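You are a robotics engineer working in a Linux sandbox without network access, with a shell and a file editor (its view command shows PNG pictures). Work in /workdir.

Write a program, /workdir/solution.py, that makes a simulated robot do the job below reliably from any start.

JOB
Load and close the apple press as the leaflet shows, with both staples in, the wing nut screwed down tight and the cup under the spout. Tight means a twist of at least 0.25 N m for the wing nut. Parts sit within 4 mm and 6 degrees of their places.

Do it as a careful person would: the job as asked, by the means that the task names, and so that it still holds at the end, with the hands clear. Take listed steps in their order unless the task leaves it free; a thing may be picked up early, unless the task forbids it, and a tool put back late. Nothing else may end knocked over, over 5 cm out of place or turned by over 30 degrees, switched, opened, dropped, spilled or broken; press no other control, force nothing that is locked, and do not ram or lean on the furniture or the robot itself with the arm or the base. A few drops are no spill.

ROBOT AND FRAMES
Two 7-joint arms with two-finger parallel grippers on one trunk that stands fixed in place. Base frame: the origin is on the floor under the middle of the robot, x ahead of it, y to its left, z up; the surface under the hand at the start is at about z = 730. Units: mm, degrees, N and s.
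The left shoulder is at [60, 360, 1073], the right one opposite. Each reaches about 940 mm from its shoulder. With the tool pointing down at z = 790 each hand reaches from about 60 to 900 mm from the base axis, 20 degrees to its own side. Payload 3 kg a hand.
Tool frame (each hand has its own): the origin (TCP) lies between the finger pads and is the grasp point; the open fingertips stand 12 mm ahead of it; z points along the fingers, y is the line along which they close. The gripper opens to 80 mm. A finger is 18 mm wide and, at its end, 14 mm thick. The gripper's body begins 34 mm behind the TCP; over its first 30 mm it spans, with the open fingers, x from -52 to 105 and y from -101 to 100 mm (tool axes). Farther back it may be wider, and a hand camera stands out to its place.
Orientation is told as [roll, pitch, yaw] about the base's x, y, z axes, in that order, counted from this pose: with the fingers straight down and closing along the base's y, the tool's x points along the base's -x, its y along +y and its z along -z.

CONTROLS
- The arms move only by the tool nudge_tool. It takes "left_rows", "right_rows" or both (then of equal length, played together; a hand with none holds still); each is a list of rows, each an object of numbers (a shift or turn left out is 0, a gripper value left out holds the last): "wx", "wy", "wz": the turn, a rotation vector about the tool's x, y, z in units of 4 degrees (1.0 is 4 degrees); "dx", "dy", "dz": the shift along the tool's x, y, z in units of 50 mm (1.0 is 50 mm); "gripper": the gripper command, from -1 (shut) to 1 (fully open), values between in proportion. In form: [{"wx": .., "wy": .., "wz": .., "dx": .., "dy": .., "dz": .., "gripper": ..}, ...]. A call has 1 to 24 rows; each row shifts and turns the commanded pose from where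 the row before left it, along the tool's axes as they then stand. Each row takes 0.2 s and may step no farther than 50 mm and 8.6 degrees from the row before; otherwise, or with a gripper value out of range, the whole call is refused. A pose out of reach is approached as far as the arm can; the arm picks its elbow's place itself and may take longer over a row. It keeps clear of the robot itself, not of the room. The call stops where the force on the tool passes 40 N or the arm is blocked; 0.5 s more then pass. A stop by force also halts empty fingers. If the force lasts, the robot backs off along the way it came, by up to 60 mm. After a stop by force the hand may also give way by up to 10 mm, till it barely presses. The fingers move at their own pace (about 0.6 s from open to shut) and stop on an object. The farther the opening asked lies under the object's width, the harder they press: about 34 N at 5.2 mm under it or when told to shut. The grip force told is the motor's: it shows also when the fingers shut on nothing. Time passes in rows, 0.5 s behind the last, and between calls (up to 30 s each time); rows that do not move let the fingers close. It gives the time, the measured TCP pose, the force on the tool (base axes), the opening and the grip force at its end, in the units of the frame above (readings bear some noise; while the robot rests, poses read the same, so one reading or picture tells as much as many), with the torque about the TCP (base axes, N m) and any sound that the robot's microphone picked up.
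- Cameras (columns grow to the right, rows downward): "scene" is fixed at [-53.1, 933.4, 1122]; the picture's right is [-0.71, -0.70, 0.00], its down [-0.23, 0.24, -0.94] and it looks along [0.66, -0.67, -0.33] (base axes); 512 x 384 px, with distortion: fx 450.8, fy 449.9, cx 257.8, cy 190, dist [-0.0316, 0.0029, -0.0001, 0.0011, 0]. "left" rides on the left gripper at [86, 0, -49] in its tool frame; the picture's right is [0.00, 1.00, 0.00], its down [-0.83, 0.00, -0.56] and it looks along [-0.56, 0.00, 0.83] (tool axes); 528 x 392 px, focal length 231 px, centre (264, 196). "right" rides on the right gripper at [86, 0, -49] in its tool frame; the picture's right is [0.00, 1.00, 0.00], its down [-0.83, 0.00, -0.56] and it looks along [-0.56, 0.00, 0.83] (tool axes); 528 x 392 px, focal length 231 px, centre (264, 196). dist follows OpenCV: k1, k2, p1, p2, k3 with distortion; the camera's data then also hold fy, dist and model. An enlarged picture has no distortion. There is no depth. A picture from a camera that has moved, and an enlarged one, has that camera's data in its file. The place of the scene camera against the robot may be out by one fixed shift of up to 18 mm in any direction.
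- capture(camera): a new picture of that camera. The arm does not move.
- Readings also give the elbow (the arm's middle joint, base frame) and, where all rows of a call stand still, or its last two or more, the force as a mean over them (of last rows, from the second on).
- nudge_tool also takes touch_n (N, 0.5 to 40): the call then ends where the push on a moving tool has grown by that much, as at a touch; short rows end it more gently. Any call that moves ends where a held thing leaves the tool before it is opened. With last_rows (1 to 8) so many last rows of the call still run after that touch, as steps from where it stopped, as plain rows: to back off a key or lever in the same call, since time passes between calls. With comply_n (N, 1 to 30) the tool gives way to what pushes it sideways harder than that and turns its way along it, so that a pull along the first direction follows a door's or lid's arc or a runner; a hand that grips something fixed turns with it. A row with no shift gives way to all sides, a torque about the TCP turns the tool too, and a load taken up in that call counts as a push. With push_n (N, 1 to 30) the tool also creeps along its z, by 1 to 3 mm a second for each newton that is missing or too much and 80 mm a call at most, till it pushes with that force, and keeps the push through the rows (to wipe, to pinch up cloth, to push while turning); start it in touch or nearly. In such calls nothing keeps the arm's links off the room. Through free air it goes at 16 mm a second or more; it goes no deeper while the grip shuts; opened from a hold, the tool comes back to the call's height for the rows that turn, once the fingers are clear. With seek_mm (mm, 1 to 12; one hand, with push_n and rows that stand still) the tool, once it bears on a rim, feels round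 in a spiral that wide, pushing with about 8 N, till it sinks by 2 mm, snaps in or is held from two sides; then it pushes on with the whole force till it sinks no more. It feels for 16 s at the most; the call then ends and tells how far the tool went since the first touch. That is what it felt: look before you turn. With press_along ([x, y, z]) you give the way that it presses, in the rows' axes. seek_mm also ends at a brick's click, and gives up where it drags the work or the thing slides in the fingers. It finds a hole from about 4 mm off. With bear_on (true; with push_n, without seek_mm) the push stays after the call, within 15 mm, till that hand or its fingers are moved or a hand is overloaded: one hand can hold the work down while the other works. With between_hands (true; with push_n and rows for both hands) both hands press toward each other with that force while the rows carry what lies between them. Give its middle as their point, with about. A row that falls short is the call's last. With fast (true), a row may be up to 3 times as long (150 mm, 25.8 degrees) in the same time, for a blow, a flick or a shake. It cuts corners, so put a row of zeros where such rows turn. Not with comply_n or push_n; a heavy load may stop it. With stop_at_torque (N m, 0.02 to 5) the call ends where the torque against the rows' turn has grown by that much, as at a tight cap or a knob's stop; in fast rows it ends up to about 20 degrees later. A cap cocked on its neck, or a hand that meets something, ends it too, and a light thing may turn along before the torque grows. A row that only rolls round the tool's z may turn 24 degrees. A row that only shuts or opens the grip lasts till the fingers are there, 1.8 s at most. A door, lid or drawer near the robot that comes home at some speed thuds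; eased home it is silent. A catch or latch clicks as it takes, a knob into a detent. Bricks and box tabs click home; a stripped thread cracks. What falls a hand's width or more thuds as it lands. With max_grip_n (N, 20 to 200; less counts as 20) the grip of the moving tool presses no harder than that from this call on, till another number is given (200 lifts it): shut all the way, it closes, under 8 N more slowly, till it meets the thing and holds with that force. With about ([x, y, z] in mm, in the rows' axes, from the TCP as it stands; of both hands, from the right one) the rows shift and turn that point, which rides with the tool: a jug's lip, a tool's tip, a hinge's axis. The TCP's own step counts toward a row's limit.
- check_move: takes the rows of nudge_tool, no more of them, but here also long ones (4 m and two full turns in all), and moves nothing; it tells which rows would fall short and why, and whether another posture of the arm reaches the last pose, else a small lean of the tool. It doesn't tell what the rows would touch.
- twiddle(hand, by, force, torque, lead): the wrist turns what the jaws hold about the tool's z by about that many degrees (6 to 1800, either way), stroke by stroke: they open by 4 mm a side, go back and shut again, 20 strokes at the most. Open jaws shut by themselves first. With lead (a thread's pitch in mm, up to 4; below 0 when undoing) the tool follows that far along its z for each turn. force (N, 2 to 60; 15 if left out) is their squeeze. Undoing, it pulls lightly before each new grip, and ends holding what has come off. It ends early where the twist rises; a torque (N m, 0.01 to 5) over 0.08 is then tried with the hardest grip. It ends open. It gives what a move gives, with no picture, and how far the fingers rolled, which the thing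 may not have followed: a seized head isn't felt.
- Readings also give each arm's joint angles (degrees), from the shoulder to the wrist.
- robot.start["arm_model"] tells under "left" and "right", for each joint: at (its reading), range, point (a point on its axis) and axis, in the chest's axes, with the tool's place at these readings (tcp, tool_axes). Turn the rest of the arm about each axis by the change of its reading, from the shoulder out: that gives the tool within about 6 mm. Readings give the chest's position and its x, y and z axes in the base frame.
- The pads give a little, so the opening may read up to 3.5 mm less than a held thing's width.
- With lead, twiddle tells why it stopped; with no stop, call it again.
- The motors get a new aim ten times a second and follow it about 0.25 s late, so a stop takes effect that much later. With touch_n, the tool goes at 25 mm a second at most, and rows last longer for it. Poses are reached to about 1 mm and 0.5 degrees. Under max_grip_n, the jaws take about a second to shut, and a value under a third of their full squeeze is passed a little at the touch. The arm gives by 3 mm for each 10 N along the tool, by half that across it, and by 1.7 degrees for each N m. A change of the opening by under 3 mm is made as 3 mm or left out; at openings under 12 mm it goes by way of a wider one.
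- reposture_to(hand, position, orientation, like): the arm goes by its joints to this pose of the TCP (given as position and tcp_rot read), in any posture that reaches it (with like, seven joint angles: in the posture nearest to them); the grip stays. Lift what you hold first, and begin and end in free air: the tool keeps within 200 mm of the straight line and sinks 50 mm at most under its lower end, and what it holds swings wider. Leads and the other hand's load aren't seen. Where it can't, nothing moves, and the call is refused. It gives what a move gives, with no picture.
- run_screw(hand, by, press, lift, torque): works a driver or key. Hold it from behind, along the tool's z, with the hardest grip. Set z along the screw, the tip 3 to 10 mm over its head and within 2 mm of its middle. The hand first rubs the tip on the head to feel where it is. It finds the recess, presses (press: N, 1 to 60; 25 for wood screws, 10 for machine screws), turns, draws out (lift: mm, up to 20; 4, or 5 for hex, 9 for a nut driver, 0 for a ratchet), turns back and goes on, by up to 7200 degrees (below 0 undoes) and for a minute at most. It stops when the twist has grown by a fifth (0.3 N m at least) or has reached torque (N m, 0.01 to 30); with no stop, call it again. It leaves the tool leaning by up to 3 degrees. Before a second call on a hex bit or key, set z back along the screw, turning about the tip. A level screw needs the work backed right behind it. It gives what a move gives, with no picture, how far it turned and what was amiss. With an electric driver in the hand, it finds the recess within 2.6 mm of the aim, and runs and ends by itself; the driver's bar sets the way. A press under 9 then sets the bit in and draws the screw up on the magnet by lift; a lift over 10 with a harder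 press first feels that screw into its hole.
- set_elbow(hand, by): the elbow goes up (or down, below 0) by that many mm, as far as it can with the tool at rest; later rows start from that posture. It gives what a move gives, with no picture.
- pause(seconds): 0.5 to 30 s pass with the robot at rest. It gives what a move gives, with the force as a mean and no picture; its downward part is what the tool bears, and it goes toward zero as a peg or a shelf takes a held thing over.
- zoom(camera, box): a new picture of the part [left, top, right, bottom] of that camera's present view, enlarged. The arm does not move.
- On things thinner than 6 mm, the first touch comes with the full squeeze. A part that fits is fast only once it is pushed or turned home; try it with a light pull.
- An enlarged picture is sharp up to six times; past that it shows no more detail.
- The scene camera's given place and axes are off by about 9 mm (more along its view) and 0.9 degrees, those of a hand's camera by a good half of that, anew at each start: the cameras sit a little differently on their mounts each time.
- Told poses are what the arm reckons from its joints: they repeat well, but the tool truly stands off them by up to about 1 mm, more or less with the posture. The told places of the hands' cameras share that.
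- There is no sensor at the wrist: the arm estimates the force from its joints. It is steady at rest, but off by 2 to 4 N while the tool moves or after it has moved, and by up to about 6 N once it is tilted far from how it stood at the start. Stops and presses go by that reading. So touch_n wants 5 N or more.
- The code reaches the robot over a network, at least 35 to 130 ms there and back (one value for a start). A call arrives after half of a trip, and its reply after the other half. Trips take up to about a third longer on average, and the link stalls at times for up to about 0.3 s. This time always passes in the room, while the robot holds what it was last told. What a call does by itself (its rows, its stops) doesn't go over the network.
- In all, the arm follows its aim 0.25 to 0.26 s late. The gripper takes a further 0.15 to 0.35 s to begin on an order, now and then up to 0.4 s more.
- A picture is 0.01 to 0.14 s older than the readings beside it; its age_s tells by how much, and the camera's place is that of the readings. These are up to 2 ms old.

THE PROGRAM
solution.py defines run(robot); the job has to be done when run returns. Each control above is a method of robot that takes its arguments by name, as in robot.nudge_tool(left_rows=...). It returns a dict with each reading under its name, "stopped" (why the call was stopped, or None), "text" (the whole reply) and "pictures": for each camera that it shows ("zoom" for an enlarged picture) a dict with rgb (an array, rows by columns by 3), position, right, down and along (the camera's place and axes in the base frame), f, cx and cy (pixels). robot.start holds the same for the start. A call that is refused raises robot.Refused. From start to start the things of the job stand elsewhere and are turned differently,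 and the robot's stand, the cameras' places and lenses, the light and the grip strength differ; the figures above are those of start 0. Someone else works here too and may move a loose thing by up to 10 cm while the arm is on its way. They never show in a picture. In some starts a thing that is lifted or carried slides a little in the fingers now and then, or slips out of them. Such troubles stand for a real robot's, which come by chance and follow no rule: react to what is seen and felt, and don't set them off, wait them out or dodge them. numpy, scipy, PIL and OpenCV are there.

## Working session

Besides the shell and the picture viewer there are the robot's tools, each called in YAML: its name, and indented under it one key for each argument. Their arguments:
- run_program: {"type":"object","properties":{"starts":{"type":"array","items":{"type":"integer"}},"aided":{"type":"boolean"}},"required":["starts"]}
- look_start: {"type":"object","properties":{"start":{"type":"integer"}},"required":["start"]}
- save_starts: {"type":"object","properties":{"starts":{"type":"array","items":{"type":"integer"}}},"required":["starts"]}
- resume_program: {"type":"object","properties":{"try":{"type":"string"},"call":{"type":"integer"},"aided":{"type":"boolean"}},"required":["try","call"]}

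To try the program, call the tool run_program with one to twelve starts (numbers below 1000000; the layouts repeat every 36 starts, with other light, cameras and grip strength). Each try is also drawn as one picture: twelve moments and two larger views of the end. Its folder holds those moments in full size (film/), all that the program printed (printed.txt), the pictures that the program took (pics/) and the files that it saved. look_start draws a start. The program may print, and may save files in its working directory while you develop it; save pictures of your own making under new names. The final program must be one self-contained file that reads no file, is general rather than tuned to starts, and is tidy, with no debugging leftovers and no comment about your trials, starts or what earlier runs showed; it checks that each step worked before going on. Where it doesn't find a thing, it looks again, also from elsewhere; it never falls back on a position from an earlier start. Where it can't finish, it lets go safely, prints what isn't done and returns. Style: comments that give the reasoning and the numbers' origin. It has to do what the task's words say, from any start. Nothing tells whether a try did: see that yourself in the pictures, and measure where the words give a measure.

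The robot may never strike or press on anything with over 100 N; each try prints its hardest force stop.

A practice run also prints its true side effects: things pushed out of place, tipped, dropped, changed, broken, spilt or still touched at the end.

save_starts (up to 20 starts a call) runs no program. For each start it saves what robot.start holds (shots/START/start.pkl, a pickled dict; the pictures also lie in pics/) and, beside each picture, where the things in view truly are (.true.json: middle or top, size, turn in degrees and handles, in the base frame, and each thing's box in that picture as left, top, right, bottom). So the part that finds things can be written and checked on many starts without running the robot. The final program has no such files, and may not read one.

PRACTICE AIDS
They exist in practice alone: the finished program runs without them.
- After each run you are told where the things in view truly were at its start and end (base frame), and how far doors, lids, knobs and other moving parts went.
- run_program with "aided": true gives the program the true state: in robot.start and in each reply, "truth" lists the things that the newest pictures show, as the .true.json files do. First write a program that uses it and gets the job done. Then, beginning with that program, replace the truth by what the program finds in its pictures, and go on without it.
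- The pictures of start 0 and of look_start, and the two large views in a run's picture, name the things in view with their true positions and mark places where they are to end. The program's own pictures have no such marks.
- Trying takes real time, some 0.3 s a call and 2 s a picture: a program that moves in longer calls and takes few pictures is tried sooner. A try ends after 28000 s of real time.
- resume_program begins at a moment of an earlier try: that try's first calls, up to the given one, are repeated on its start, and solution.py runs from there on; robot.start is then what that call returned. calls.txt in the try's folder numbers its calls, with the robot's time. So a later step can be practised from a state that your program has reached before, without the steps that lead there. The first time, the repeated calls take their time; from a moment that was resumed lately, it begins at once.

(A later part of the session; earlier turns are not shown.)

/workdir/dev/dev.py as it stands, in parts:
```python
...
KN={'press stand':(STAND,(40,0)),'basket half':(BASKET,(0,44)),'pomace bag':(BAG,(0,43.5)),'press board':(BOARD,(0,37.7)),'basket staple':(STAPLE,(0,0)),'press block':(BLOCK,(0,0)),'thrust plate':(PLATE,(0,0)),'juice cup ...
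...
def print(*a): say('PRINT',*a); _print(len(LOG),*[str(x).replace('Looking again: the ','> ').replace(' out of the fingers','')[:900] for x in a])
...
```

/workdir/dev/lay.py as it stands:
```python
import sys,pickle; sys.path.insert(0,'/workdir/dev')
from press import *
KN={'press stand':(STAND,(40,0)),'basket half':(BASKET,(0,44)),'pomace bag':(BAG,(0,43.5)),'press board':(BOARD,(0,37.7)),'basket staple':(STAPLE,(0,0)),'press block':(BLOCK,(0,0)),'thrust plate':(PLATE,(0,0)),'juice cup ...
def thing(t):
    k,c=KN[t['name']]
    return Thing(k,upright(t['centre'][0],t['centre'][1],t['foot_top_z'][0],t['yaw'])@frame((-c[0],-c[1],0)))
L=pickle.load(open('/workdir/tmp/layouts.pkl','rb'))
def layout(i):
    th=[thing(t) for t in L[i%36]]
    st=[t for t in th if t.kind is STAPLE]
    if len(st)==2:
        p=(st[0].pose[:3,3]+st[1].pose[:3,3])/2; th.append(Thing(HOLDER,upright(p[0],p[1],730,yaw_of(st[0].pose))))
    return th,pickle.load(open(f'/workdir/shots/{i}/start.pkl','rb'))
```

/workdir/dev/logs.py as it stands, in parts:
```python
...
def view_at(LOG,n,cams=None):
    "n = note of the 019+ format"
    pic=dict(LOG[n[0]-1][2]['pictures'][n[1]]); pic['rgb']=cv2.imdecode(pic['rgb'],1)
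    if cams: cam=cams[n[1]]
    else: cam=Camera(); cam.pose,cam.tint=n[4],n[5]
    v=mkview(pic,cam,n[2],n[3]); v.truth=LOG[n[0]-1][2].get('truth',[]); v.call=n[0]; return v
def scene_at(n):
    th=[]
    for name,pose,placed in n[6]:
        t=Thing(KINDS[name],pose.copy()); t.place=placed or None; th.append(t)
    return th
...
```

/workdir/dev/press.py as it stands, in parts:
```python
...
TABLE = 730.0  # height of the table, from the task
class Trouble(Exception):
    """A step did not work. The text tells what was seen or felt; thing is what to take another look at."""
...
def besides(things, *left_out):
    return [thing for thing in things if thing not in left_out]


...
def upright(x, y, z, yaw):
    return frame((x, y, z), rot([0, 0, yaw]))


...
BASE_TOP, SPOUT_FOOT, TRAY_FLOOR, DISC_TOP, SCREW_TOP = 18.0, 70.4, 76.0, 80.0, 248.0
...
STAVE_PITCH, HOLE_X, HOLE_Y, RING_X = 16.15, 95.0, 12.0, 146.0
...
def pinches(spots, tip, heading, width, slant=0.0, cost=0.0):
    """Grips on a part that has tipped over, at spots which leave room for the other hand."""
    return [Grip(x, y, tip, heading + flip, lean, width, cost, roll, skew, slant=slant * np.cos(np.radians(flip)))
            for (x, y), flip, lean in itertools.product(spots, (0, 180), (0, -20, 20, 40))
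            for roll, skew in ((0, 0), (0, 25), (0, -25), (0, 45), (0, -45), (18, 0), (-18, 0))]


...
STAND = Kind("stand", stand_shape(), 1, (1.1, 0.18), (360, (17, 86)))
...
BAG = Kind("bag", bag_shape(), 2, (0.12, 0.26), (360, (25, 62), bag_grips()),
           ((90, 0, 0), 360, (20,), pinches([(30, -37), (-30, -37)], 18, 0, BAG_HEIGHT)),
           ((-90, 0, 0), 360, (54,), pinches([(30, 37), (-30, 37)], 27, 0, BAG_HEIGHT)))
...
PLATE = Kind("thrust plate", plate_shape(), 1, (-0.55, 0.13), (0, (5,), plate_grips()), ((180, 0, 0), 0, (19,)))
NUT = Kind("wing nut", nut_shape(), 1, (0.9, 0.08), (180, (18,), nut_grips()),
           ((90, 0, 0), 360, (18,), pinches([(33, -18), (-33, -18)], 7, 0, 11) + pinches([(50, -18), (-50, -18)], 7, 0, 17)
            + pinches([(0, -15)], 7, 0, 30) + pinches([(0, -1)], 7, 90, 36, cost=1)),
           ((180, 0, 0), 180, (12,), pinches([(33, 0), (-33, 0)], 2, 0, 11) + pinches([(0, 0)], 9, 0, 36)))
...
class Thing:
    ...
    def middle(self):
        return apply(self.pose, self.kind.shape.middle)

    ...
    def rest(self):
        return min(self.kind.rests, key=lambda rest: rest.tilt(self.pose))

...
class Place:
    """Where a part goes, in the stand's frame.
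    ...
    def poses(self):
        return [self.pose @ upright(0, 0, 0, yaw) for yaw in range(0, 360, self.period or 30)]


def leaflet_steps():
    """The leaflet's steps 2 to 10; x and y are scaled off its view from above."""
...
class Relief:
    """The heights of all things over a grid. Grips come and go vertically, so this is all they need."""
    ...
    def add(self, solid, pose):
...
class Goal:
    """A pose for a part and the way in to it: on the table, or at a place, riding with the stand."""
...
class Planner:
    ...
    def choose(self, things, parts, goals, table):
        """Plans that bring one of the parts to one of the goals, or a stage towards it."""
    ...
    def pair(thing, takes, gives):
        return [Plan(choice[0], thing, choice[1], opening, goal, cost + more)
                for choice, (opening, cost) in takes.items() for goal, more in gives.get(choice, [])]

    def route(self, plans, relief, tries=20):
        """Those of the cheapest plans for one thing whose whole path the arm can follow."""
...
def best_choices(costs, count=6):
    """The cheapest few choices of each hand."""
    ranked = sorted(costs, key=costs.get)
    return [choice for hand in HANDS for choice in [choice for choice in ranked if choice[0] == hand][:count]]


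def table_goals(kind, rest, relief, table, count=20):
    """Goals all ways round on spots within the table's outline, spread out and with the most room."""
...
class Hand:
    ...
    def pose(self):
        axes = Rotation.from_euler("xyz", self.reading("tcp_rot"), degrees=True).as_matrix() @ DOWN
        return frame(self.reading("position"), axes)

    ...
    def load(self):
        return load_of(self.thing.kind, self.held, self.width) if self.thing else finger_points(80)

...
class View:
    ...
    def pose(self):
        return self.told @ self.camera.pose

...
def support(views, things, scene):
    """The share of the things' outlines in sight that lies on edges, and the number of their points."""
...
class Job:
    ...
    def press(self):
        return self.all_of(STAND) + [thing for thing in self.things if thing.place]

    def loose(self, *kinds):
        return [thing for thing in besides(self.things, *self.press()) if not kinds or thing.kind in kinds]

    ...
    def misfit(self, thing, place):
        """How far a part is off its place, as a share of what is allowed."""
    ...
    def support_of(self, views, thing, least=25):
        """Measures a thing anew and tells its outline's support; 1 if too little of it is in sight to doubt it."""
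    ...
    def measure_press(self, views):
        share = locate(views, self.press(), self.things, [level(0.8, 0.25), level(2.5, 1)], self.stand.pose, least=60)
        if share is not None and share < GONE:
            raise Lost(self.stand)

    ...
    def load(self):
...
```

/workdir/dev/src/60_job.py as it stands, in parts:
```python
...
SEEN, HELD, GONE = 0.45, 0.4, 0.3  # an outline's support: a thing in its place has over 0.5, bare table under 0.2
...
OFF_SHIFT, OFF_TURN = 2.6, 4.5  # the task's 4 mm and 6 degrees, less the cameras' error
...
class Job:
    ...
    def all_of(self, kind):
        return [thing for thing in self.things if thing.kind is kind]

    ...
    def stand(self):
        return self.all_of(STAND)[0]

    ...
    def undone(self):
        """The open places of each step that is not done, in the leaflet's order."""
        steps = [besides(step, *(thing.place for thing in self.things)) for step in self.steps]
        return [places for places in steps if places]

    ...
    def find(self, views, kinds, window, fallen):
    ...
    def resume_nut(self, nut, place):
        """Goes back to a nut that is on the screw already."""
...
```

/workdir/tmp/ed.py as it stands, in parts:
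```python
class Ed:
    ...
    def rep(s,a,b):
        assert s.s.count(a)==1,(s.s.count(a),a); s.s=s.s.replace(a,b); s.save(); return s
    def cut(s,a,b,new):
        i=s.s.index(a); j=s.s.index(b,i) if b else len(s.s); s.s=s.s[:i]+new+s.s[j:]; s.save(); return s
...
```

```bash
cd /workdir && export OMP_NUM_THREADS=1 OPENBLAS_NUM_THREADS=1 && cat > tmp/tl.py <<'EOF'
# timeline of a part kind near the press in the stand frame: RUN "name"
import sys,glob,pickle,numpy as np
LOG=pickle.load(open(glob.glob(f'/workdir/runs/{sys.argv[1]}*/log.pkl')[0],'rb'))[0]; st=None; last={}
for i,(tool,a,d) in enumerate(LOG):
    tr=d.get('truth') or [] if tool=='capture' else []
    for t in tr:
        if t['name']=='press stand':
            if st is None or (st['centre'],st['yaw'])!=(t['centre'],t['yaw']): print(i+1,'stand',t['centre'],t['yaw'])
            st=t
    if st is None: continue
    an=np.radians(st['yaw']); R=np.array([[np.cos(an),np.sin(an),0],[-np.sin(an),np.cos(an),0],[0,0,1]]); o=np.array([*(np.array(st['centre'][:2])-40*R[0,:2]),730])
    for t in tr:
        if t['name'] in sys.argv[2:]:
            p=R@(np.array(t['centre'])-o)
            if np.linalg.norm(p[:2])<110:
                k=(t['name'],np.sign(p[np.abs(p[:2]).argmax()]),np.abs(p[:2]).argmax()); v=(tuple(t['centre']),t['yaw'],t['tilt'])
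                if last.get(k)!=v: print(i+1,t['name'],np.round(p,1),round((t['yaw']-st['yaw']+90)%180-90),'tilt',t['tilt'],t['centre'])
                last[k]=v
EOF
python tmp/tl.py 025_start106 "press board" "basket half"; grep -E "==|PRINT|misfit board" runs/025_start106/dev.txt | cut -c1-150 | sed -n 5,40p; echo; python tmp/tl.py 024_start105 "pomace bag" "basket half"; grep -E "==|PRINT|misfit bag" runs/024_start105/dev.txt | cut -c1-150 | head -30
```

```text
9 stand [622.0, 201.0, 854.0] -93.0
203 basket half [  -0.7 -103.3  151. ] 0 tilt 0 [521.0, 247.0, 881.0]
205 basket half [  1.3 -45.1 150. ] 0 tilt 0 [579.0, 242.0, 880.0]
214 basket half [ -0.8 -43.2 120. ] 0 tilt 0 [581.0, 244.0, 850.0]
239 basket half [  1.5 104.1 151. ] 0 tilt 0 [728.0, 234.0, 881.0]
241 basket half [  0.6  45.  150. ] 0 tilt 0 [669.0, 238.0, 880.0]
248 basket half [  0.6  44.  120. ] 0 tilt 0 [668.0, 238.0, 850.0]
288 basket half [ -0.4  43.9 120. ] 0 tilt 0 [668.0, 239.0, 850.0]
331 basket half [  0.6  44.  120. ] 0 tilt 0 [668.0, 238.0, 850.0]
331 basket half [  0.2 -43.1 120. ] 0 tilt 0 [581.0, 243.0, 850.0]
357 press board [  0.9  77.1 211. ] 0 tilt 0 [701.0, 236.0, 941.0]
359 press board [  1.  37. 210.] 0 tilt 0 [661.0, 238.0, 940.0]
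367 press board [  1.  37. 168.] 0 tilt 0 [661.0, 238.0, 898.0]
419 press board [  1.  -77.1 210. ] -1 tilt 0 [547.0, 244.0, 940.0]
421 press board [  0.9 -37.1 210. ] -1 tilt 0 [587.0, 242.0, 940.0]
429 press board [  0.9 -37.1 168. ] 0 tilt 0 [587.0, 242.0, 898.0]
497 press board [  0.9 -38.1 168. ] -1 tilt 0 [586.0, 242.0, 898.0]
505 basket half [  0.3 -45.1 120. ] -1 tilt 0 [579.0, 243.0, 850.0]
505 press board [ -3.  -39.3 168. ] -4 tilt 0 [585.0, 246.0, 898.0]
671 basket half [  0.7  43.  120. ] 0 tilt 0 [667.0, 238.0, 850.0]
680 press board [ -2.9 -40.3 168. ] -4 tilt 0 [584.0, 246.0, 898.0]
692 press board [  1.1  36.  168. ] 0 tilt 0 [660.0, 238.0, 898.0]
759 press board [  2.1  36.1 168. ] 0 tilt 0 [660.0, 237.0, 898.0]
769 stand [622.0, 200.0, 854.0] -93.0
216 == basket half rest 0 left lean 45 roll 0.0 skew 0 cost 4.4 place [374.0, 474.0, 774.0] grip [0.0, 79.0, 88.0] t 376.4
250 == staple rest 0 left lean 0 roll 0.0 skew 0 cost 0.1 place [599.0, 667.0, 764.0] grip [2.0, 0.0, 53.0] t 426.7
290 == staple rest 0 left lean 20 roll 0.0 skew 0 cost 1.3 place [538.0, 653.0, 764.0] grip [-2.0, 0.0, 55.0] t 476.8
333 == board rest 0 left lean 0 roll 0.0 skew 0 cost 0.5 place [623.0, -47.0, 744.0] grip [0.0, 41.0, 26.0] t 538.5
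369      misfit board 0.2
369 == board rest 0 right lean 0 roll 0.0 skew 0 cost 4.7 place [741.0, -79.0, 744.0] grip [0.0, 41.0, 26.0] t 583.2
378 PRINT Looking again: the board is no longer where it was.
396      misfit board 0.2
396 == board rest 0 left lean 0 roll 0.0 skew 0 cost 1.2 place [666.0, -70.0, 744.0] grip [0.0, 41.0, 26.0] t 638.0
431      misfit board 0.35
431 == block rest 0 left lean 45 roll 0.0 skew 0 cost 1.8 place [341.0, -164.0, 741.0] grip [0.0, -14.0, 18.0] t 708.2
464 == block rest 0 left lean 20 roll 0.0 skew 0 cost 2.3 place [496.0, -224.0, 741.0] grip [0.0, 26.0, 17.0] t 754.5
494 PRINT high block
507 == block rest 0 left lean 20 roll 0.0 skew 0 cost 1.2 place [533.0, -66.0, 741.0] grip [0.0, 26.0, 17.0] t 812.2
539 == block rest 0 left lean 20 roll 0.0 skew 0 cost 1.7 place [413.0, 17.0, 741.0] grip [0.0, 26.0, 17.0] t 854.8
573 == thrust plate rest 0 right lean 20 roll 0.0 skew 0 cost 0.5 place [686.0, -346.0, 740.0] grip [0.0, 0.0, 22.0] t 900.1
605 == wing nut rest 0 right lean 0 roll 0 skew 0 cost 3.5 TABLE [622.0, -209.0, 745.0] grip [0.0, 0.0, 21.0] t 950.1
633 == wing nut rest 0 left lean 0 roll 0 skew 0 cost 0.1 place [615.0, -102.0, 745.0] grip [0.0, 0.0, 21.0] t 991.6
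808 == cup rest 0 left lean -10 roll 0.0 skew 0 cost 2.5 place [662.0, 763.0, 752.0] grip [-5.0, 1.0, 46.0] t 1246.4
846 PRINT The press is loaded and closed, the wing nut is tight and the cup is under the spout.

9 stand [674.0, 182.0, 854.0] -88.0
92 pomace bag [ -1.1 -88.6 141. ] 0 tilt 1 [584.0, 220.0, 871.0]
94 pomace bag [ -1.5 -42.6 142. ] 1 tilt 1 [630.0, 222.0, 872.0]
102 pomace bag [ -1.5 -41.6 117. ] 1 tilt 0 [631.0, 222.0, 847.0]
196 pomace bag [  1.   87.4 142. ] 0 tilt 1 [760.0, 224.0, 872.0]
198 pomace bag [  0.4  41.4 141. ] 0 tilt 1 [714.0, 223.0, 871.0]
206 pomace bag [  0.5  43.4 117. ] -1 tilt 0 [716.0, 223.0, 847.0]
228 basket half [  0.6 103.4 151. ] 0 tilt 0 [776.0, 225.0, 881.0]
230 basket half [ -0.5  44.4 149. ] 0 tilt 0 [717.0, 224.0, 879.0]
239 basket half [  0.5  44.4 120. ] 0 tilt 0 [717.0, 223.0, 850.0]
265 basket half [  -1.7 -104.6  150. ] 0 tilt 1 [568.0, 220.0, 880.0]
267 stand [676.0, 182.0, 854.0] -88.0
267 basket half [ -1.6 -45.6 151. ] 0 tilt 0 [629.0, 222.0, 881.0]
267 pomace bag [  1.5  43.4 117. ] -1 tilt 0 [718.0, 222.0, 847.0]
267 basket half [  1.6  47.4 120. ] -1 tilt 0 [722.0, 222.0, 850.0]
267 pomace bag [ -1.4 -39.6 117. ] 0 tilt 0 [635.0, 222.0, 847.0]
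274 basket half [ -0.7 -46.6 120. ] -1 tilt 0 [628.0, 221.0, 850.0]
308 basket half [ -2.7 -46.5 160. ] -1 tilt 0 [628.0, 223.0, 890.0]
317 basket half [  -1.6 -102.6  150. ] -1 tilt 0 [572.0, 220.0, 880.0]
319 basket half [ -0.5 -42.6 151. ] -1 tilt 0 [632.0, 221.0, 881.0]
327 basket half [  0.5 -42.6 120. ] -1 tilt 0 [632.0, 220.0, 850.0]
367 basket half [ -0.5 -42.6 120. ] -1 tilt 0 [632.0, 221.0, 850.0]
367 basket half [  0.6  46.4 120. ] 0 tilt 0 [721.0, 223.0, 850.0]
406 basket half [  0.6  45.4 120. ] -1 tilt 0 [720.0, 223.0, 850.0]
438 pomace bag [  1.5  44.4 117. ] -1 tilt 0 [719.0, 222.0, 847.0]
781 stand [676.0, 181.0, 854.0] -88.0
803 pomace bag [ -2.4 -38.5 117. ] 0 tilt 0 [636.0, 222.0, 847.0]
844 basket half [ -0.4  45.4 120. ] 0 tilt 0 [720.0, 223.0, 850.0]
900 basket half [ -0.4  45.4 120. ] -1 tilt 0 [720.0, 223.0, 850.0]
900 pomace bag [ -2.4 -39.5 117. ] 0 tilt 0 [635.0, 222.0, 847.0]
915 pomace bag [ -0.5  44.4 117. ] -1 tilt 0 [719.0, 223.0, 847.0]
46 == bag rest 0 left lean -30 roll 0 skew 4 cost 7.5 TABLE [881.0, 683.0, 767.0] grip [26.0, 41.0, 69.0] t 77.2
74 == bag rest 0 left lean -25 roll 0.0 skew 0 cost 1.5 place [467.0, 721.0, 767.0] grip [26.0, 42.0, 61.0] t 146.1
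104      misfit bag 0.45
104 == bag rest 0 left lean 40 roll 0.0 skew 0 cost 15.1 DRAG [-6.0, 100.0] [914.0, 259.0, 767.0] grip [-42.0, 43.0, 90.0] t 185.6
122 PRINT Looking again: the bag has been drawn aside.
144      misfit bag 0.45
144 == bag rest 0 left lean -30 roll -12 skew -30 cost 9.7 TABLE [911.0, 348.0, 767.0] grip [0.0, 44.0, 69.0] t 280.5
174 == bag rest 0 left lean 25 roll 0.0 skew 0 cost 1.8 place [461.0, 717.0, 767.0] grip [-26.0, 42.0, 61.0] t 332.8
208      misfit bag 0.26
208 == basket half rest 0 left lean 52 roll 0.0 skew 0 cost 3.7 place [743.0, 475.0, 774.0] grip [0.0, 79.0, 87.0] t 380.5
241 == basket half rest 0 left lean 45 roll 0.0 skew 0 cost 4.4 place [424.0, 366.0, 774.0] grip [59.0, 53.0, 88.0] t 425.9
276 PRINT Looking again: the basket half seems to be off its place.
293 == basket half rest 0 left lean 45 roll 0.0 skew 0 cost 4.9 place [629.0, 222.0, 850.0] grip [-22.0, 76.0, 94.0] t 501.4
329 == staple rest 0 left lean 0 roll 0.0 skew 0 cost 0.2 place [685.0, 648.0, 764.0] grip [-2.0, 0.0, 53.0] t 544.6
369 == staple rest 0 left lean 20 roll 0.0 skew 0 cost 1.3 place [632.0, 680.0, 764.0] grip [2.0, 0.0, 55.0] t 596.9
408 == board rest 0 left lean 0 roll 0.0 skew 0 cost 0.5 place [694.0, -62.0, 744.0] grip [0.0, 41.0, 26.0] t 655.6
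440 == board rest 0 right lean 20 roll 0.0 skew 0 cost 3.6 TABLE [798.0, -71.0, 744.0] grip [0.0, 41.0, 28.0] t 697.2
472 == board rest 0 left lean 0 roll 0.0 skew 0 cost 1.3 place [640.0, -70.0, 744.0] grip [0.0, 41.0, 26.0] t 745.1
508 == block rest 0 left lean 20 roll 0.0 skew 0 cost 2.2 place [487.0, -51.0, 741.0] grip [0.0, -26.0, 17.0] t 802.3
540 == block rest 0 right lean 35 roll 0.0 skew 0 cost 2.2 place [464.0, 181.0, 741.0] grip [0.0, 14.0, 18.0] t 852.2
576 == block rest 0 left lean 20 roll 0.0 skew 0 cost 1.6 place [509.0, -150.0, 741.0] grip [0.0, -26.0, 17.0] t 909.6
614 == block rest 0 left lean -20 roll 0.0 skew 0 cost 2.6 place [549.0, -274.0, 741.0] grip [0.0, -26.0, 17.0] t 967.2
649 == thrust plate rest 0 right lean 35 roll 0.0 skew 0 cost 1.6 place [698.0, -222.0, 740.0] grip [0.0, 0.0, 22.0] t 1020.3
685 == wing nut rest 0 right lean 0 roll 0 skew 0 cost 3.1 TABLE [685.0, -347.0, 745.0] grip [0.0, 0.0, 21.0] t 1073.7
715 == wing nut rest 0 left lean 0 roll 0 skew 0 cost 0.1 place [474.0, -256.0, 745.0] grip [0.0, 0.0, 21.0] t 1113.2
893 == cup rest 0 left lean -21 roll 0.0 skew 0 cost 2.1 place [572.0, 522.0, 752.0] grip [-5.0, -1.0, 47.0] t 1365.5
932 PRINT The press is loaded and closed, the wing nut is tight and the cup is under the spout.
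```

```bash
cd /workdir && export OMP_NUM_THREADS=1 OPENBLAS_NUM_THREADS=1 && for r in 024_start96 025_start73 025_start82 025_start94 025_start106 025_start107 027_start101 027_start107 027_start130 027_start135; do echo "-- $r $(grep -E '== (bag|basket|staple|board)' runs/$r/dev.txt | grep -E 'place' | awk '{printf "%s:%s ", $1, substr($3,1,3)}')"; python tmp/tl.py $r "pomace bag" | grep -v stand | awk '{gsub(/[\[\]]/," "); if ($6<150 && ($5<60 && $5>-60)) printf "%s(%s,%s,z%d) ", $1,$4,$5,$6}'; echo; done
```

```text
-- 024_start96 45:bag 144:bag 175:bas 209:bas 245:sta 276:sta 316:sta 355:boa 392:boa 476:boa 
64(0.2,42.1,z142) 71(-0.8,42.2,z117) 165(-0.4,-43.9,z142) 173(-0.3,-42.9,z117) 234(-0.4,-40.6,z117) 234(-0.4,45.4,z117) 801(-0.4,-40.6,z117) 
-- 025_start73 45:bag 106:bag 135:bas 174:bas 204:sta 241:sta 283:boa 318:boa 353:boa 
68(1.1,-44.4,z141) 76(0.8,-42.5,z117) 126(0.2,41.7,z141) 133(-0.8,41.5,z117) 632(1.,-43.4,z117) 643(0.8,-42.5,z117) 653(1.,-43.4,z117) 
-- 025_start82 83:bag 147:bag 180:bas 221:bas 253:sta 291:sta 331:boa 396:boa 
108(-1.6,41.9,z142) 115(-0.7,43.,z117) 170(2.3,-43.2,z141) 178(2.2,-42.2,z117) 
-- 025_start94 46:bag 105:bag 132:bas 196:bas 230:sta 268:sta 312:boa 348:boa 
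64(-1.3,40.7,z142) 72(-0.3,41.7,z117) 122(-0.8,-43.3,z142) 130(-0.7,-42.3,z117) 
-- 025_start106 84:bag 149:bag 179:bas 216:bas 250:sta 290:sta 333:boa 369:boa 396:boa 
108(-1.3,42.9,z141) 114(-1.3,42.9,z117) 171(-0.8,-43.2,z143) 177(-0.8,-43.2,z117) 671(0.2,-43.1,z117) 791(-2.2,41.8,z117) 814(-1.2,41.9,z117) 
-- 025_start107 84:bag 149:bag 181:bas 218:bas 255:sta 294:sta 338:boa 369:boa 
108(-0.7,-42.3,z142) 116(-1.7,-42.3,z117) 171(-1.3,42.7,z142) 179(-0.3,42.7,z117) 746(-0.3,41.7,z117) 810(-1.,-41.,z117) 810(0.,43.,z117) 813(-1.3,-41.7,z117) 813(0.3,42.3,z117) 
-- 027_start101 46:bag 216:bag 249:bas 284:bas 322:sta 360:sta 401:boa 429:boa 463:boa 
69(-1.,-43.,z140) 77(-1.,-41.,z117) 241(2.,42.,z142) 247(2.,42.,z117) 777(-1.,-42.,z117) 786(2.,41.,z117) 831(-1.,-43.,z117) 840(2.,40.,z117) 888(-1.,-43.,z117) 
-- 027_start107 84:bag 149:bag 182:bas 218:bas 254:sta 294:sta 338:boa 366:boa 427:boa 
109(0.3,-42.3,z141) 117(-0.7,-41.3,z117) 172(-0.3,42.7,z141) 180(-0.3,42.7,z117) 694(-1.7,-41.3,z117) 
-- 027_start130 46:bag 105:bag 157:bag 189:bas 269:bas 336:sta 376:sta 450:sta 514:boa 550:boa 583:boa 
67(-2.3,42.7,z142) 73(-2.2,43.7,z117) 179(1.3,-42.3,z142) 187(1.3,-42.3,z117) 
-- 027_start135 84:bag 115:bag 148:bas 184:bas 217:sta 255:sta 293:boa 328:boa 
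108(0.9,-42.4,z142) 113(0.9,-43.4,z117) 138(1.,43.8,z141) 146(-0.,43.9,z117) 615(1.,43.8,z117) 727(1.9,-43.4,z117) 745(0.9,-43.4,z117) 
```

View /workdir/runs/027_start101/film.png

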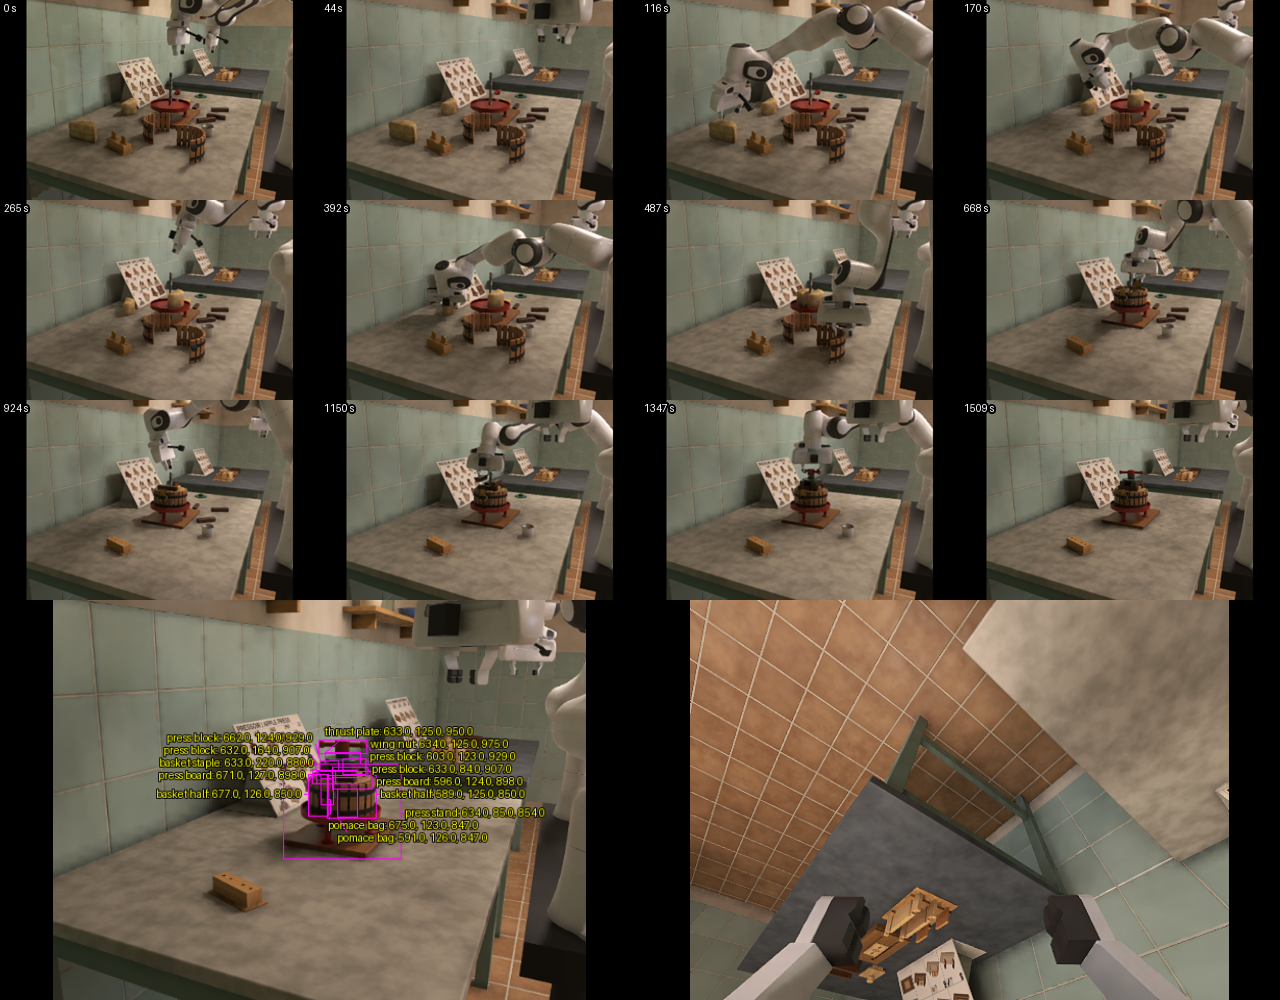

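```bash
cd /workdir && python - <<'EOF'
import json,glob
f=sorted(glob.glob('shots/0/pics/*.true.json'))
d=json.load(open(f[0])); print(type(d), list(d.keys()) if isinstance(d,dict) else len(d))
seen=set()
for g in f:
    d=json.load(open(g))
    for t in (d if isinstance(d,list) else d.get('things',[])):
        if t['name'] not in seen: seen.add(t['name']); print(t)
EOF
```

```text
<class 'dict'> ['time_s', 'things']
{'name': 'press stand', 'centre': [591.0, 139.0, 854.0], 'size': [300.0, 220.0, 248.0], 'yaw': -92.0, 'tilt': 0, 'foot_top_z': [730.0, 978.0], 'box': [142, 90, 330, 260]}
{'name': 'basket half', 'centre': [393.0, 391.0, 774.0], 'size': [208.0, 81.0, 88.0], 'yaw': 170.0, 'tilt': 0, 'foot_top_z': [730.0, 818.0], 'box': [374, 0, 437, 120]}
{'name': 'pomace bag', 'centre': [857.0, 457.0, 767.0], 'size': [140.0, 57.0, 74.0], 'yaw': -70.0, 'tilt': 0, 'foot_top_z': [730.0, 804.0], 'box': [341, 240, 410, 283]}
{'name': 'press board', 'centre': [636.0, -147.0, 744.0], 'size': [147.0, 71.0, 28.0], 'yaw': -75.0, 'tilt': 0, 'foot_top_z': [730.0, 758.0], 'box': [51, 151, 126, 194]}
{'name': 'basket staple', 'centre': [658.0, 661.0, 764.0], 'size': [8.0, 32.0, 60.0], 'yaw': -58.0, 'tilt': 0, 'foot_top_z': [734.0, 794.0], 'box': [503, 189, 520, 208]}
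{'name': 'press block', 'centre': [526.0, -132.0, 741.0], 'size': [24.0, 100.0, 22.0], 'yaw': 173.0, 'tilt': 0, 'foot_top_z': [730.0, 752.0], 'box': [40, 110, 113, 134]}
{'name': 'thrust plate', 'centre': [504.0, -362.0, 740.0], 'size': [88.0, 88.0, 20.0], 'yaw': 175.0, 'tilt': 0, 'foot_top_z': [730.0, 750.0]}
{'name': 'juice cup', 'centre': [368.0, 652.0, 752.0], 'size': [54.0, 51.0, 44.0], 'yaw': -159.0, 'tilt': 0, 'foot_top_z': [730.0, 774.0]}
{'name': 'wing nut', 'centre': [647.0, -375.0, 745.0], 'size': [116.0, 36.0, 30.0], 'yaw': -33.0, 'tilt': 0, 'foot_top_z': [730.0, 760.0]}
```

```bash
cd /workdir && export OMP_NUM_THREADS=1 OPENBLAS_NUM_THREADS=1 && sed -n 60,80p dev/logs.py && grep -n "^def \|^class \|    def " dev/src/50_vision.py && sed -n '/^class Body/,/^def calibrate/p' dev/src/50_vision.py
```

```text
    th=[]
    for name,pose,placed in n[6]:
        t=Thing(KINDS[name],pose.copy()); t.place=placed or None; th.append(t)
    return th
def cams_at(NOTES,call=1e9):
    cams={}
    for n in NOTES:
        if n[5] is not None and (n[0]<=call or n[1] not in cams): c=cams[n[1]]=Camera(); c.pose,c.tint=n[4].copy(),n[5]
    return cams
def terr(th,truth):
    c=[t for t in truth if t['name'] in KN and KN[t['name']][0] is th.kind]
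    if not c: return None
    m=apply(th.pose,(*KN[c[0]['name']][1],th.kind.shape.middle[2])); t=min(c,key=lambda t:norm(t['centre']-m))
    return f1(m-t['centre']),round(tilt_of(th.pose)),t['tilt']
9:def sample(image, pixels):
17:def doubled(normals):
23:def edges_of(colours):
33:def strength(slope, brightness):
38:def spread_out(thin, blur):
43:def tints_of(rgb):
49:class Camera:
52:    def __init__(self):
57:class View:
60:    def __init__(self, picture, camera, tool, opening):
73:    def free(self):
84:    def pose(self):
87:    def hull(self, points):
90:    def depths(self, things):
99:    def sees(self, points, scene, mask):
109:    def project(self, points):
113:    def rates(self, points, pivot):
121:    def trace(self, thing, scene):
130:    def agreement(self, pixels, normals, blur):
136:    def edges(self, pixels, normals, reach):
149:    def likeness(self, kind):
160:class Body:
163:    def __init__(self, members, spread, pivot=None):
168:    def move(self, step):
176:def level(shift, turn):
181:def mount(camera):
186:def sightings(views, bodies, scene):
202:def search(views, body, scene):
213:def refine(views, bodies, scene, reaches=(3.0, 2.0, 1.5)):
230:def fit(views, body, scene):
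235:def support(views, things, scene):
247:def locate(views, things, scene, spreads, pivot=None, starts=None, least=25, margin=0.04):
256:    def put(pose):
272:def calibrate(views, camera):
295:def grid_over(window, z):
300:def overhead(views, depths, layers, grid):
311:def table_tint(views):
318:def table_outline(views):
328:def stencil(kind, pose, z):
338:def overlap(first, second):
345:class Finder:
350:    def __init__(self, views, kind, known, table, window):
358:    def map_at(self, z):
360:        def layers(view, pixels):
369:    def guesses(self, rest, lifts, count):
388:    def level_fits(self, pose):
398:    def free_fit(self, pose):
404:    def merit(self, thing):
412:    def held_up(self, thing):
417:    def candidates(self, seats, fallen):
435:    def find(self, seats=(), fallen=False):
class Body:
    """Things, or a camera, that may be off as one: by about spread, three shifts and three turns of the pivot."""

    def __init__(self, members, spread, pivot=None):
        self.members, self.spread = members, np.array(spread, float)
        self.pivot = frame(members[0].middle()) if pivot is None else pivot
        self.moved = np.zeros(6)  # in units of the spread

    def move(self, step):
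        change = self.pivot @ twist(step * self.spread) @ inv(self.pivot)
        for member in self.members:
            member.pose = change @ member.pose
        self.pivot = change @ self.pivot
        self.moved += step


def level(shift, turn):
    """The spread of a thing that stands on something level."""
    return shift, shift, 0, 0, 0, turn


def mount(camera):
    """The task gives a hand camera's place and axes as off by about 5 mm and 0.5 degrees."""
    return Body([camera], (3, 3, 3, 0.35, 0.35, 0.35), camera.pose)


def sightings(views, bodies, scene):
    """For each outline that the bodies move: its view, pixels and normals, and the pixels' rates."""
    slots = {member: k for k, body in enumerate(bodies) for member in body.members}
    spreads = np.array([body.spread for body in bodies])[..., None]
    for view in views:
        for thing in [member for member in slots if isinstance(member, Thing)] + view.fingers * (view.camera in slots):
            points, pixels, normals = view.trace(thing, scene)
            if len(points):
                rates = np.zeros((len(points), len(bodies), 6, 2))
                if thing in slots:
                    rates[:, slots[thing]] = view.rates(points, bodies[slots[thing]].pivot)
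                if view.camera in slots:
                    rates[:, slots[view.camera]] = -view.rates(points, view.pose)
                yield view, pixels, normals, (rates * spreads).reshape(len(points), -1, 2)


def search(views, body, scene):
    """Moves the body, coarse to fine, to where its outline meets the most edges."""
    for share in (1.0, 0.4, 0.15):
        steps, score, count = share * DRAWS * (body.spread > 0), 0.0, 1e-6
        for view, pixels, normals, rates in sightings(views, [body], scene):
            blur = 1.5 * 2 ** np.clip(np.rint(np.log2(share * np.median(norm(rates, axis=(1, 2))) / 5)), 0, 3)
            score += view.agreement(pixels[::3] + np.tensordot(steps, rates[::3], (1, 1)), normals[::3], blur)
            count += len(pixels[::3])
        body.move(steps[np.argmax(score / count - 0.004 * ((body.moved + steps) ** 2).sum(1))])


def refine(views, bodies, scene, reaches=(3.0, 2.0, 1.5)):
    """Least squares of the outlines against the nearest edges, for all bodies together."""
    for reach in reaches:
        rows = np.vstack([np.zeros((0, 6 * len(bodies) + 2))] + [
            np.column_stack([np.einsum("nki,ni->nk", rates, normals), *view.edges(pixels, normals, reach)])
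            for view, pixels, normals, rates in sightings(views, bodies, scene)])
        rates, offsets, weights = rows[:, :-2], rows[:, -2], rows[:, -1]
        moved = np.concatenate([body.moved for body in bodies])
        step = np.zeros_like(moved)
        for _ in range(5):
            # Neighbouring points share the model's errors, so each counts as 2 pixels unsure.
            weighted = rates.T * weights / (1 + (2 * (offsets - rates @ step) / reach) ** 2) ** 2 / 2.0 ** 2
            step = np.linalg.solve(weighted @ rates + np.eye(len(step)), weighted @ offsets - moved)
        for body, part in zip(bodies, step.reshape(-1, 6)):
            body.move(part)


def fit(views, body, scene):
    search(views, body, scene)
    refine(views, [body], scene)


def support(views, things, scene):
    """The share of the things' outlines in sight that lies on edges, and the number of their points."""
    found, count = 0.0, 0
    for view, thing in itertools.product(views, things):
        _, pixels, normals = view.trace(thing, scene)
        if len(pixels):
            offsets, weights = view.edges(pixels, normals, 2.0)
            found += weights @ np.exp(-(offsets / 1.5) ** 2)
            count += len(pixels)
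    return found / max(count, 1), count


def locate(views, things, scene, spreads, pivot=None, starts=None, least=25, margin=0.04):
    """Fits things that move as one and tells the support of the fit; None with no more than least points in sight.

    It tries each of the spreads from each start of the first thing. A later fit has to be better
    than an earlier one by the margin, and by more the fewer points it rests on and the farther it went.
    """
    kept, own = things[0].pose, [inv(things[0].pose) @ thing.pose for thing in things]
    best, result = -np.inf, None

    def put(pose):
        for thing, relative in zip(things, own):
            thing.pose = pose @ relative

    for spread, start in itertools.product(spreads, starts or [kept]):
        put(start)
        body = Body(things, spread, pivot)
        fit(views, body, scene)
        share, count = support(views, things, scene)
        merit = share - 0.006 * body.moved @ body.moved
        if count > least and merit > best + margin + 4 / count:
            best, result, kept = merit, share, things[0].pose
    put(kept)
    return result


def calibrate(views, camera):
```

```bash
cd /workdir && export OMP_NUM_THREADS=1 OPENBLAS_NUM_THREADS=1 && cat > tmp/ea.py <<'EOF'
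import sys; sys.path.insert(0,'/workdir/dev')
from logs import *
import re,time
places=[p for s in leaflet_steps() for p in s]
J=Job.__new__(Job)
for run in sys.argv[1:]:
    LOG,NOTES,model,MARKS=load(run); out=[]; t0=time.time()
    for k in range(1,len(NOTES)-1):
        a,b,c=NOTES[k-1],NOTES[k],NOTES[k+1]
        if b[0]-a[0]==2 and a[1]==b[1] and abs(b[2][2,3]-a[2][2,3]-30)<3 and sum(x[2] for x in c[6])>sum(x[2] for x in b[6]):
            views=[view_at(LOG,a),view_at(LOG,b)]; J.things=scene_at(b)
            for t in J.things:
                if t.place: t.place=min((p for p in places if p.kind is t.kind),key=lambda p:J.misfit(t,p))
            new=min(J.loose(),key=lambda t:norm(t.middle()-a[2][:3,3]))
            J.measure_press(views); J.support_of(views,new)
            tr=[thing(t) for t in views[1].truth+views[0].truth if t['name'] in KN]; st=[t for t in tr if t.kind is STAND]
            for t in J.press()[1:]:
                if t.kind is NUT: continue
                m0=J.misfit(t,t.place); p0=t.pose; n=support(views,[t],J.things)[1]
                s=J.support_of(views,t,least=80); m=J.misfit(t,t.place); t.pose=p0
                cand=[x for x in tr if x.kind is t.kind and norm(x.middle()-t.middle())<15]
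                if s==1.0: continue
                if cand and st:
                    K=Job.__new__(Job); K.things=st[:1]; mt=K.misfit(cand[0],t.place)
                else: mt=-1
                out.append((b[0],new.kind.name,t.kind.name,n,s,m0,m,mt))
    o=np.array([x[3:] for x in out])
    print(run,len(out),f'{time.time()-t0:.0f}s','rms',np.round(np.sqrt(np.mean((o[:,3]-o[:,4])[o[:,4]>=0]**2)),2))
    for x in out:
        if x[6]>1.05 or x[7]>1.25 or x[4]<0.4: print('   ',x[0],x[1],'->',x[2],'n',x[3],'s %.2f before %.2f now %.2f true %.2f'%x[4:])
EOF
(python tmp/ea.py 024_start105 025_start106 025_start73 027_start101 025_start82 > tmp/ea1.txt 2>&1 &  python tmp/ea.py 024_start96 025_start94 027_start107 027_start130 027_start135 > tmp/ea2.txt 2>&1; wait); cat tmp/ea1.txt tmp/ea2.txt
```

```text
024_start105 54 17s rms 0.3
    208 bag -> bag n 155 s 0.65 before 0.45 now 1.06 true 0.93
    329 basket half -> basket half n 268 s 0.78 before 0.68 now 0.74 true 1.44
    329 basket half -> bag n 197 s 0.66 before 0.45 now 2.12 true 1.60
    440 board -> bag n 270 s 0.69 before 0.45 now 1.38 true 1.60
025_start106 54 16s rms 0.31
    507 block -> board n 232 s 0.41 before 0.35 now 0.15 true 1.32
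    539 block -> board n 243 s 0.71 before 0.35 now 1.10 true 1.32
    573 block -> board n 139 s 0.66 before 0.35 now 0.96 true 1.32
025_start73 54 17s rms 0.19
027_start101 53 17s rms 0.25
    284 basket half -> bag n 135 s 0.75 before 0.71 now 1.06 true 0.96
    322 basket half -> bag n 162 s 0.83 before 0.71 now 1.34 true 0.96
    401 staple -> bag n 145 s 0.82 before 0.42 now 1.05 true 1.04
    593 block -> board n 180 s 0.62 before 0.85 now 1.05 true 0.92
025_start82 52 16s rms 0.23
    180 bag -> bag n 191 s 0.66 before 0.36 now 1.36 true 0.34
    221 basket half -> bag n 180 s 0.74 before 0.78 now 1.13 true 0.99
    367 board -> bag n 326 s 0.77 before 0.78 now 1.24 true 0.99
024_start96 55 17s rms 0.37
    428 board -> staple n 198 s 0.74 before 0.70 now 1.29 true 0.86
    521 board -> staple n 201 s 0.71 before 0.70 now 1.28 true 0.86
    560 block -> staple n 121 s 0.83 before 0.70 now 1.25 true 0.86
025_start94 57 16s rms 0.22
027_start107 53 17s rms 0.24
027_start130 56 16s rms 0.3
    189 bag -> bag n 136 s 0.59 before 0.38 now 1.49 true 0.87
    226 basket half -> bag n 185 s 0.72 before 0.38 now 1.88 true 0.87
    336 basket half -> bag n 153 s 0.63 before 0.38 now 1.29 true 0.87
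027_start135 54 16s rms 0.25
```

```bash
cd /workdir && export OMP_NUM_THREADS=1 OPENBLAS_NUM_THREADS=1 && cat > tmp/eb.py <<'EOF'
import sys; sys.path.insert(0,'/workdir/dev')
from logs import *
import re,time
steps=leaflet_steps(); places=[p for s in steps for p in s]
J=Job.__new__(Job)
for run in sys.argv[1:]:
    LOG,NOTES,model,MARKS=load(run); seen=set()
    for call,notes,kind,known,table,window,seats,fallen in MARKS:
        if not fallen or len(notes)>5 or call in seen: continue
        seen.add(call); views=[view_at(LOG,NOTES[k]) for k in notes]; J.things=scene_at(NOTES[notes[-1]])
        J.things=[t for t in J.things if t.place or t.kind is STAND]
        for t in J.things:
            if t.place: t.place=min((p for p in places if p.kind is t.kind),key=lambda p:J.misfit(t,p))
        idx=lambda t:[i for i,s in enumerate(steps) if t.place in s][0]
        if len(J.things)<2: continue
        J.measure_press(views); top=max(map(idx,J.press()[1:]))
        tr=[thing(t) for v in views for t in v.truth if t['name'] in KN]; st=[t for t in tr if t.kind is STAND]; s=''
        for t in J.press()[1:]:
            if t.kind is NUT or idx(t)<top-1: continue
            n=support(views,[t],J.things)[1]; sh=J.support_of(views,t,least=80); m=J.misfit(t,t.place)
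            cand=[x for x in tr if x.kind is t.kind and norm(x.middle()-t.middle())<15]; mt=-1
            if cand and st: K=Job.__new__(Job); K.things=st[:1]; mt=K.misfit(cand[0],t.place)
            s+=f" | {t.kind.name[:3]} n{n} s{sh:.2f} {m:.1f}/{mt:.1f}"
        print(run[4:],call,s)
EOF
(python tmp/eb.py 024_start105 025_start106 025_start73 027_start101 025_start82 025_start107 > tmp/ea1.txt 2>&1 &  python tmp/eb.py 024_start96 025_start94 027_start107 027_start130 027_start135 > tmp/ea2.txt 2>&1; wait); cat tmp/ea1.txt tmp/ea2.txt
```

```text
start105 144  | bag n0 s1.00 0.5/0.9
start106 396  | boa n0 s1.00 0.2/0.5 | sta n10 s1.00 0.2/0.4 | sta n0 s1.00 0.1/0.7
start73 318  | bas n280 s0.58 0.6/0.3 | bas n37 s1.00 0.2/0.2 | sta n16 s1.00 0.4/0.2 | sta n0 s1.00 0.5/-1.0
start101 129  | bag n0 s1.00 0.4/1.0
start101 181  | bag n0 s1.00 0.4/1.0
start101 429  | bas n144 s0.59 0.7/0.5 | bas n162 s0.60 0.4/0.0 | sta n13 s1.00 0.5/0.4 | sta n47 s1.00 0.2/0.4
start101 636  | boa n9 s1.00 0.9/0.9 | blo n35 s1.00 0.2/0.4 | blo n10 s1.00 0.3/0.4 | boa n25 s1.00 0.2/0.3
start96 112  | bag n12 s1.00 0.3/0.6
start96 276  | bas n1 s1.00 0.9/0.6 | bas n243 s0.66 0.2/0.6 | bag n0 s1.00 0.3/0.8 | bag n0 s1.00 0.2/1.1
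start96 392  | bas n532 s0.54 0.5/0.6 | bas n110 s0.58 0.7/0.6 | sta n25 s1.00 0.7/0.9 | sta n23 s1.00 0.1/1.0
start96 476  | sta n7 s1.00 0.7/0.9 | sta n0 s1.00 0.1/1.0 | boa n60 s1.00 0.1/0.8
start107 366  | bas n189 s0.64 0.1/0.3 | bas n335 s0.58 0.2/0.3 | sta n14 s1.00 0.2/0.1 | sta n93 s0.66 0.2/0.0
start130 269  | bas n711 s0.56 0.2/0.1 | bag n69 s1.00 0.4/0.9 | bag n39 s1.00 0.5/0.7
start130 419  | bas n893 s0.64 0.2/0.1 | sta n364 s0.55 0.5/0.1 | bas n440 s0.60 0.7/0.4
start130 583  | boa n42 s1.00 0.4/0.4 | sta n8 s1.00 0.5/0.4 | sta n87 s0.67 0.3/0.8
start135 470  | boa n0 s1.00 0.2/0.2 | boa n0 s1.00 0.4/0.4 | blo n0 s1.00 0.2/0.0 | blo n0 s1.00 0.6/0.8
```

```bash
cd /workdir && cp -r dev/src dev/src_v4 && cat tmp/ed.py && cat > tmp/e1.py <<'EOF'
import sys; sys.path.insert(0,'/workdir/tmp')
from ed import Ed
e=Ed('60')
e.rep('''    def relief(self, hand):
        return Relief(besides(self.things, hand.thing))
''','''    def step_of(self, part):
        """The number of the step that has put a part in its place; below 0 if it is loose."""
        return max((k for k, step in enumerate(self.steps) if part.place in step), default=-1)

    def relief(self, hand):
        return Relief(besides(self.things, hand.thing))
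''')
e.rep('''        # A part that falls may shift those that were put on last.
        for step in [step for step in self.steps if step not in self.undone()][-1:]:
            for part in [thing for thing in self.things if thing.place in step and thing.kind is not NUT]:
                if self.support_of(views, part, least=80) < GONE or self.misfit(part, part.place) > 1.3:
                    part.place = None
        self.find(''','''        for part, pose in self.strays(views).items():
            # It has to be put on anew, and so has all that came after it.
            later = [thing for thing in self.things if self.step_of(thing) > self.step_of(part) >= 0]
            for thing in [part, *later]:
                thing.place = None
            part.pose = pose
        self.find(''')
e.rep('''    def look_around(self, trouble):''','''    def strays(self, views):
        """The poses of those parts of the last two steps that seem to have been pushed out of their places.

        Once the plate is on, it holds the stack down and hides it.
        """
        last, found = max(map(self.step_of, self.things), default=0), {}
        for part in self.press()[1:] if not any(plate.place for plate in self.all_of(PLATE)) else []:
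            kept = part.pose
            if self.step_of(part) >= last - 1 and (self.support_of(views, part, least=80) < GONE
                                                   or self.misfit(part, part.place) > STRAYED):
                found[part] = part.pose
            part.pose = kept
        return found

    def look_around(self, trouble):''')
e.rep('''OFF_SHIFT, OFF_TURN = 2.6, 4.5  # the task's 4 mm and 6 degrees, less the cameras' error
''','''OFF_SHIFT, OFF_TURN = 2.6, 4.5  # the task's 4 mm and 6 degrees, less the cameras' error
STRAYED = 1.35  # a part that others rest on is only put on anew if it is off by so many times that
''')
e.rep('''            raise Trouble(f"the {thing.kind.name} seems to be off its place", thing)
''','''            raise Trouble(f"the {thing.kind.name} seems to be off its place", thing)
        for part in self.strays(views):
            raise Trouble(f"a {part.kind.name} seems to have been pushed out of its place", part)
''')
e.cut('''        parts = self.loose(places[0].kind)
        if parts[0].kind is NUT''','''        if not plans:
            raise Trouble(f"no grip brings''','''        parts = self.loose(places[0].kind)
        if parts[0].kind is NUT and self.off_screw(parts[0]) < 4:
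            return self.resume_nut(parts[0], places[0])
        # Parts that lie on the tray (103 mm in radius) but not in their places are in the way. The top one comes off first.
        astray = [part for part in self.loose() if self.off_screw(part) < 115 and part.middle()[2] > TABLE + TRAY_FLOOR]
        if astray[1:] or besides(astray, *parts):
            parts = [max(astray, key=lambda part: part.middle()[2])]
            plans = self.planner.aside(self.things, parts[0], self.table)
        else:
            parts = astray or parts
            goals = [Goal(pose, place, self.stand) for place in places for pose in place.poses()]
            plans = self.planner.choose(self.things, parts, goals, self.table)
''')
e.rep('''    def misfit(self, thing, place):''','''    def off_screw(self, thing):
        return norm(thing.middle()[:2] - self.stand.pose[:2, 3])

    def misfit(self, thing, place):''')
e=Ed('30')
e.rep('''    def drags(self, thing''','''    def aside(self, things, thing, table):
        """Plans that put a thing down on a free spot."""
        relief = Relief(besides(things, thing))
        takes = self.takes([thing.pose], thing.rest.choices, Relief(things))[0]
        first = best_choices({choice: cost for choice, (_, cost) in takes.items()})
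        gives = self.gives(table_goals(thing.kind, thing.rest, relief, table), first, relief)
        return self.route(self.pair(thing, takes, gives), relief)

    def drags(self, thing''')
e=Ed('20')
e.rep('''              ((90, 0, 0), 360, (10, 74)),''','''              ((90, 0, 0), 360, (10, 74), pinches([(HOLE_X + 1, -66), (-HOLE_X - 1, -66)], 2, 0, 16)),''')
e.rep('''    return [[Place(BAG, upright(0, 0, DISC_TOP, 90 - 90 * s), (0, 45 * s), 25) for s in sides],''','''    # The bags go a little further out, since the basket can only push them inwards.
    return [[Place(BAG, upright(0, 0.8 * s, DISC_TOP, 90 - 90 * s), (0, 45 * s), 25) for s in sides],''')
EOF
python tmp/e1.py && sed -n '/    def advance/,/    def set_down/p' dev/src/60_job.py
```

```text
class Ed:
    def __init__(s,n):
        import glob; s.p=glob.glob(f'/workdir/dev/src/{n}*.py')[0] if n[0].isdigit() else n; s.s=open(s.p).read()
    def rep(s,a,b):
        assert s.s.count(a)==1,(s.s.count(a),a); s.s=s.s.replace(a,b); s.save(); return s
    def cut(s,a,b,new):
        i=s.s.index(a); j=s.s.index(b,i) if b else len(s.s); s.s=s.s[:i]+new+s.s[j:]; s.save(); return s
    def save(s): open(s.p,'w').write(s.s)
    def advance(self, places):
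        """One transfer towards filling one of the places."""
        parts = self.loose(places[0].kind)
        if parts[0].kind is NUT and self.off_screw(parts[0]) < 4:
            return self.resume_nut(parts[0], places[0])
        # Parts that lie on the tray (103 mm in radius) but not in their places are in the way. The top one comes off first.
        astray = [part for part in self.loose() if self.off_screw(part) < 115 and part.middle()[2] > TABLE + TRAY_FLOOR]
        if astray[1:] or besides(astray, *parts):
            parts = [max(astray, key=lambda part: part.middle()[2])]
            plans = self.planner.aside(self.things, parts[0], self.table)
        else:
            parts = astray or parts
            goals = [Goal(pose, place, self.stand) for place in places for pose in place.poses()]
            plans = self.planner.choose(self.things, parts, goals, self.table)
        if not plans:
            raise Trouble(f"no grip brings the {parts[0].kind.name} to its place", parts[0])
        plan = min(plans, key=lambda plan: plan.cost + self.setbacks[plan.hand, plan.grip])
        try:
            self.transfer(plan)
        except Trouble:
            self.setbacks[plan.hand, plan.grip] += 1
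            raise

    def set_down(self, hand):
```

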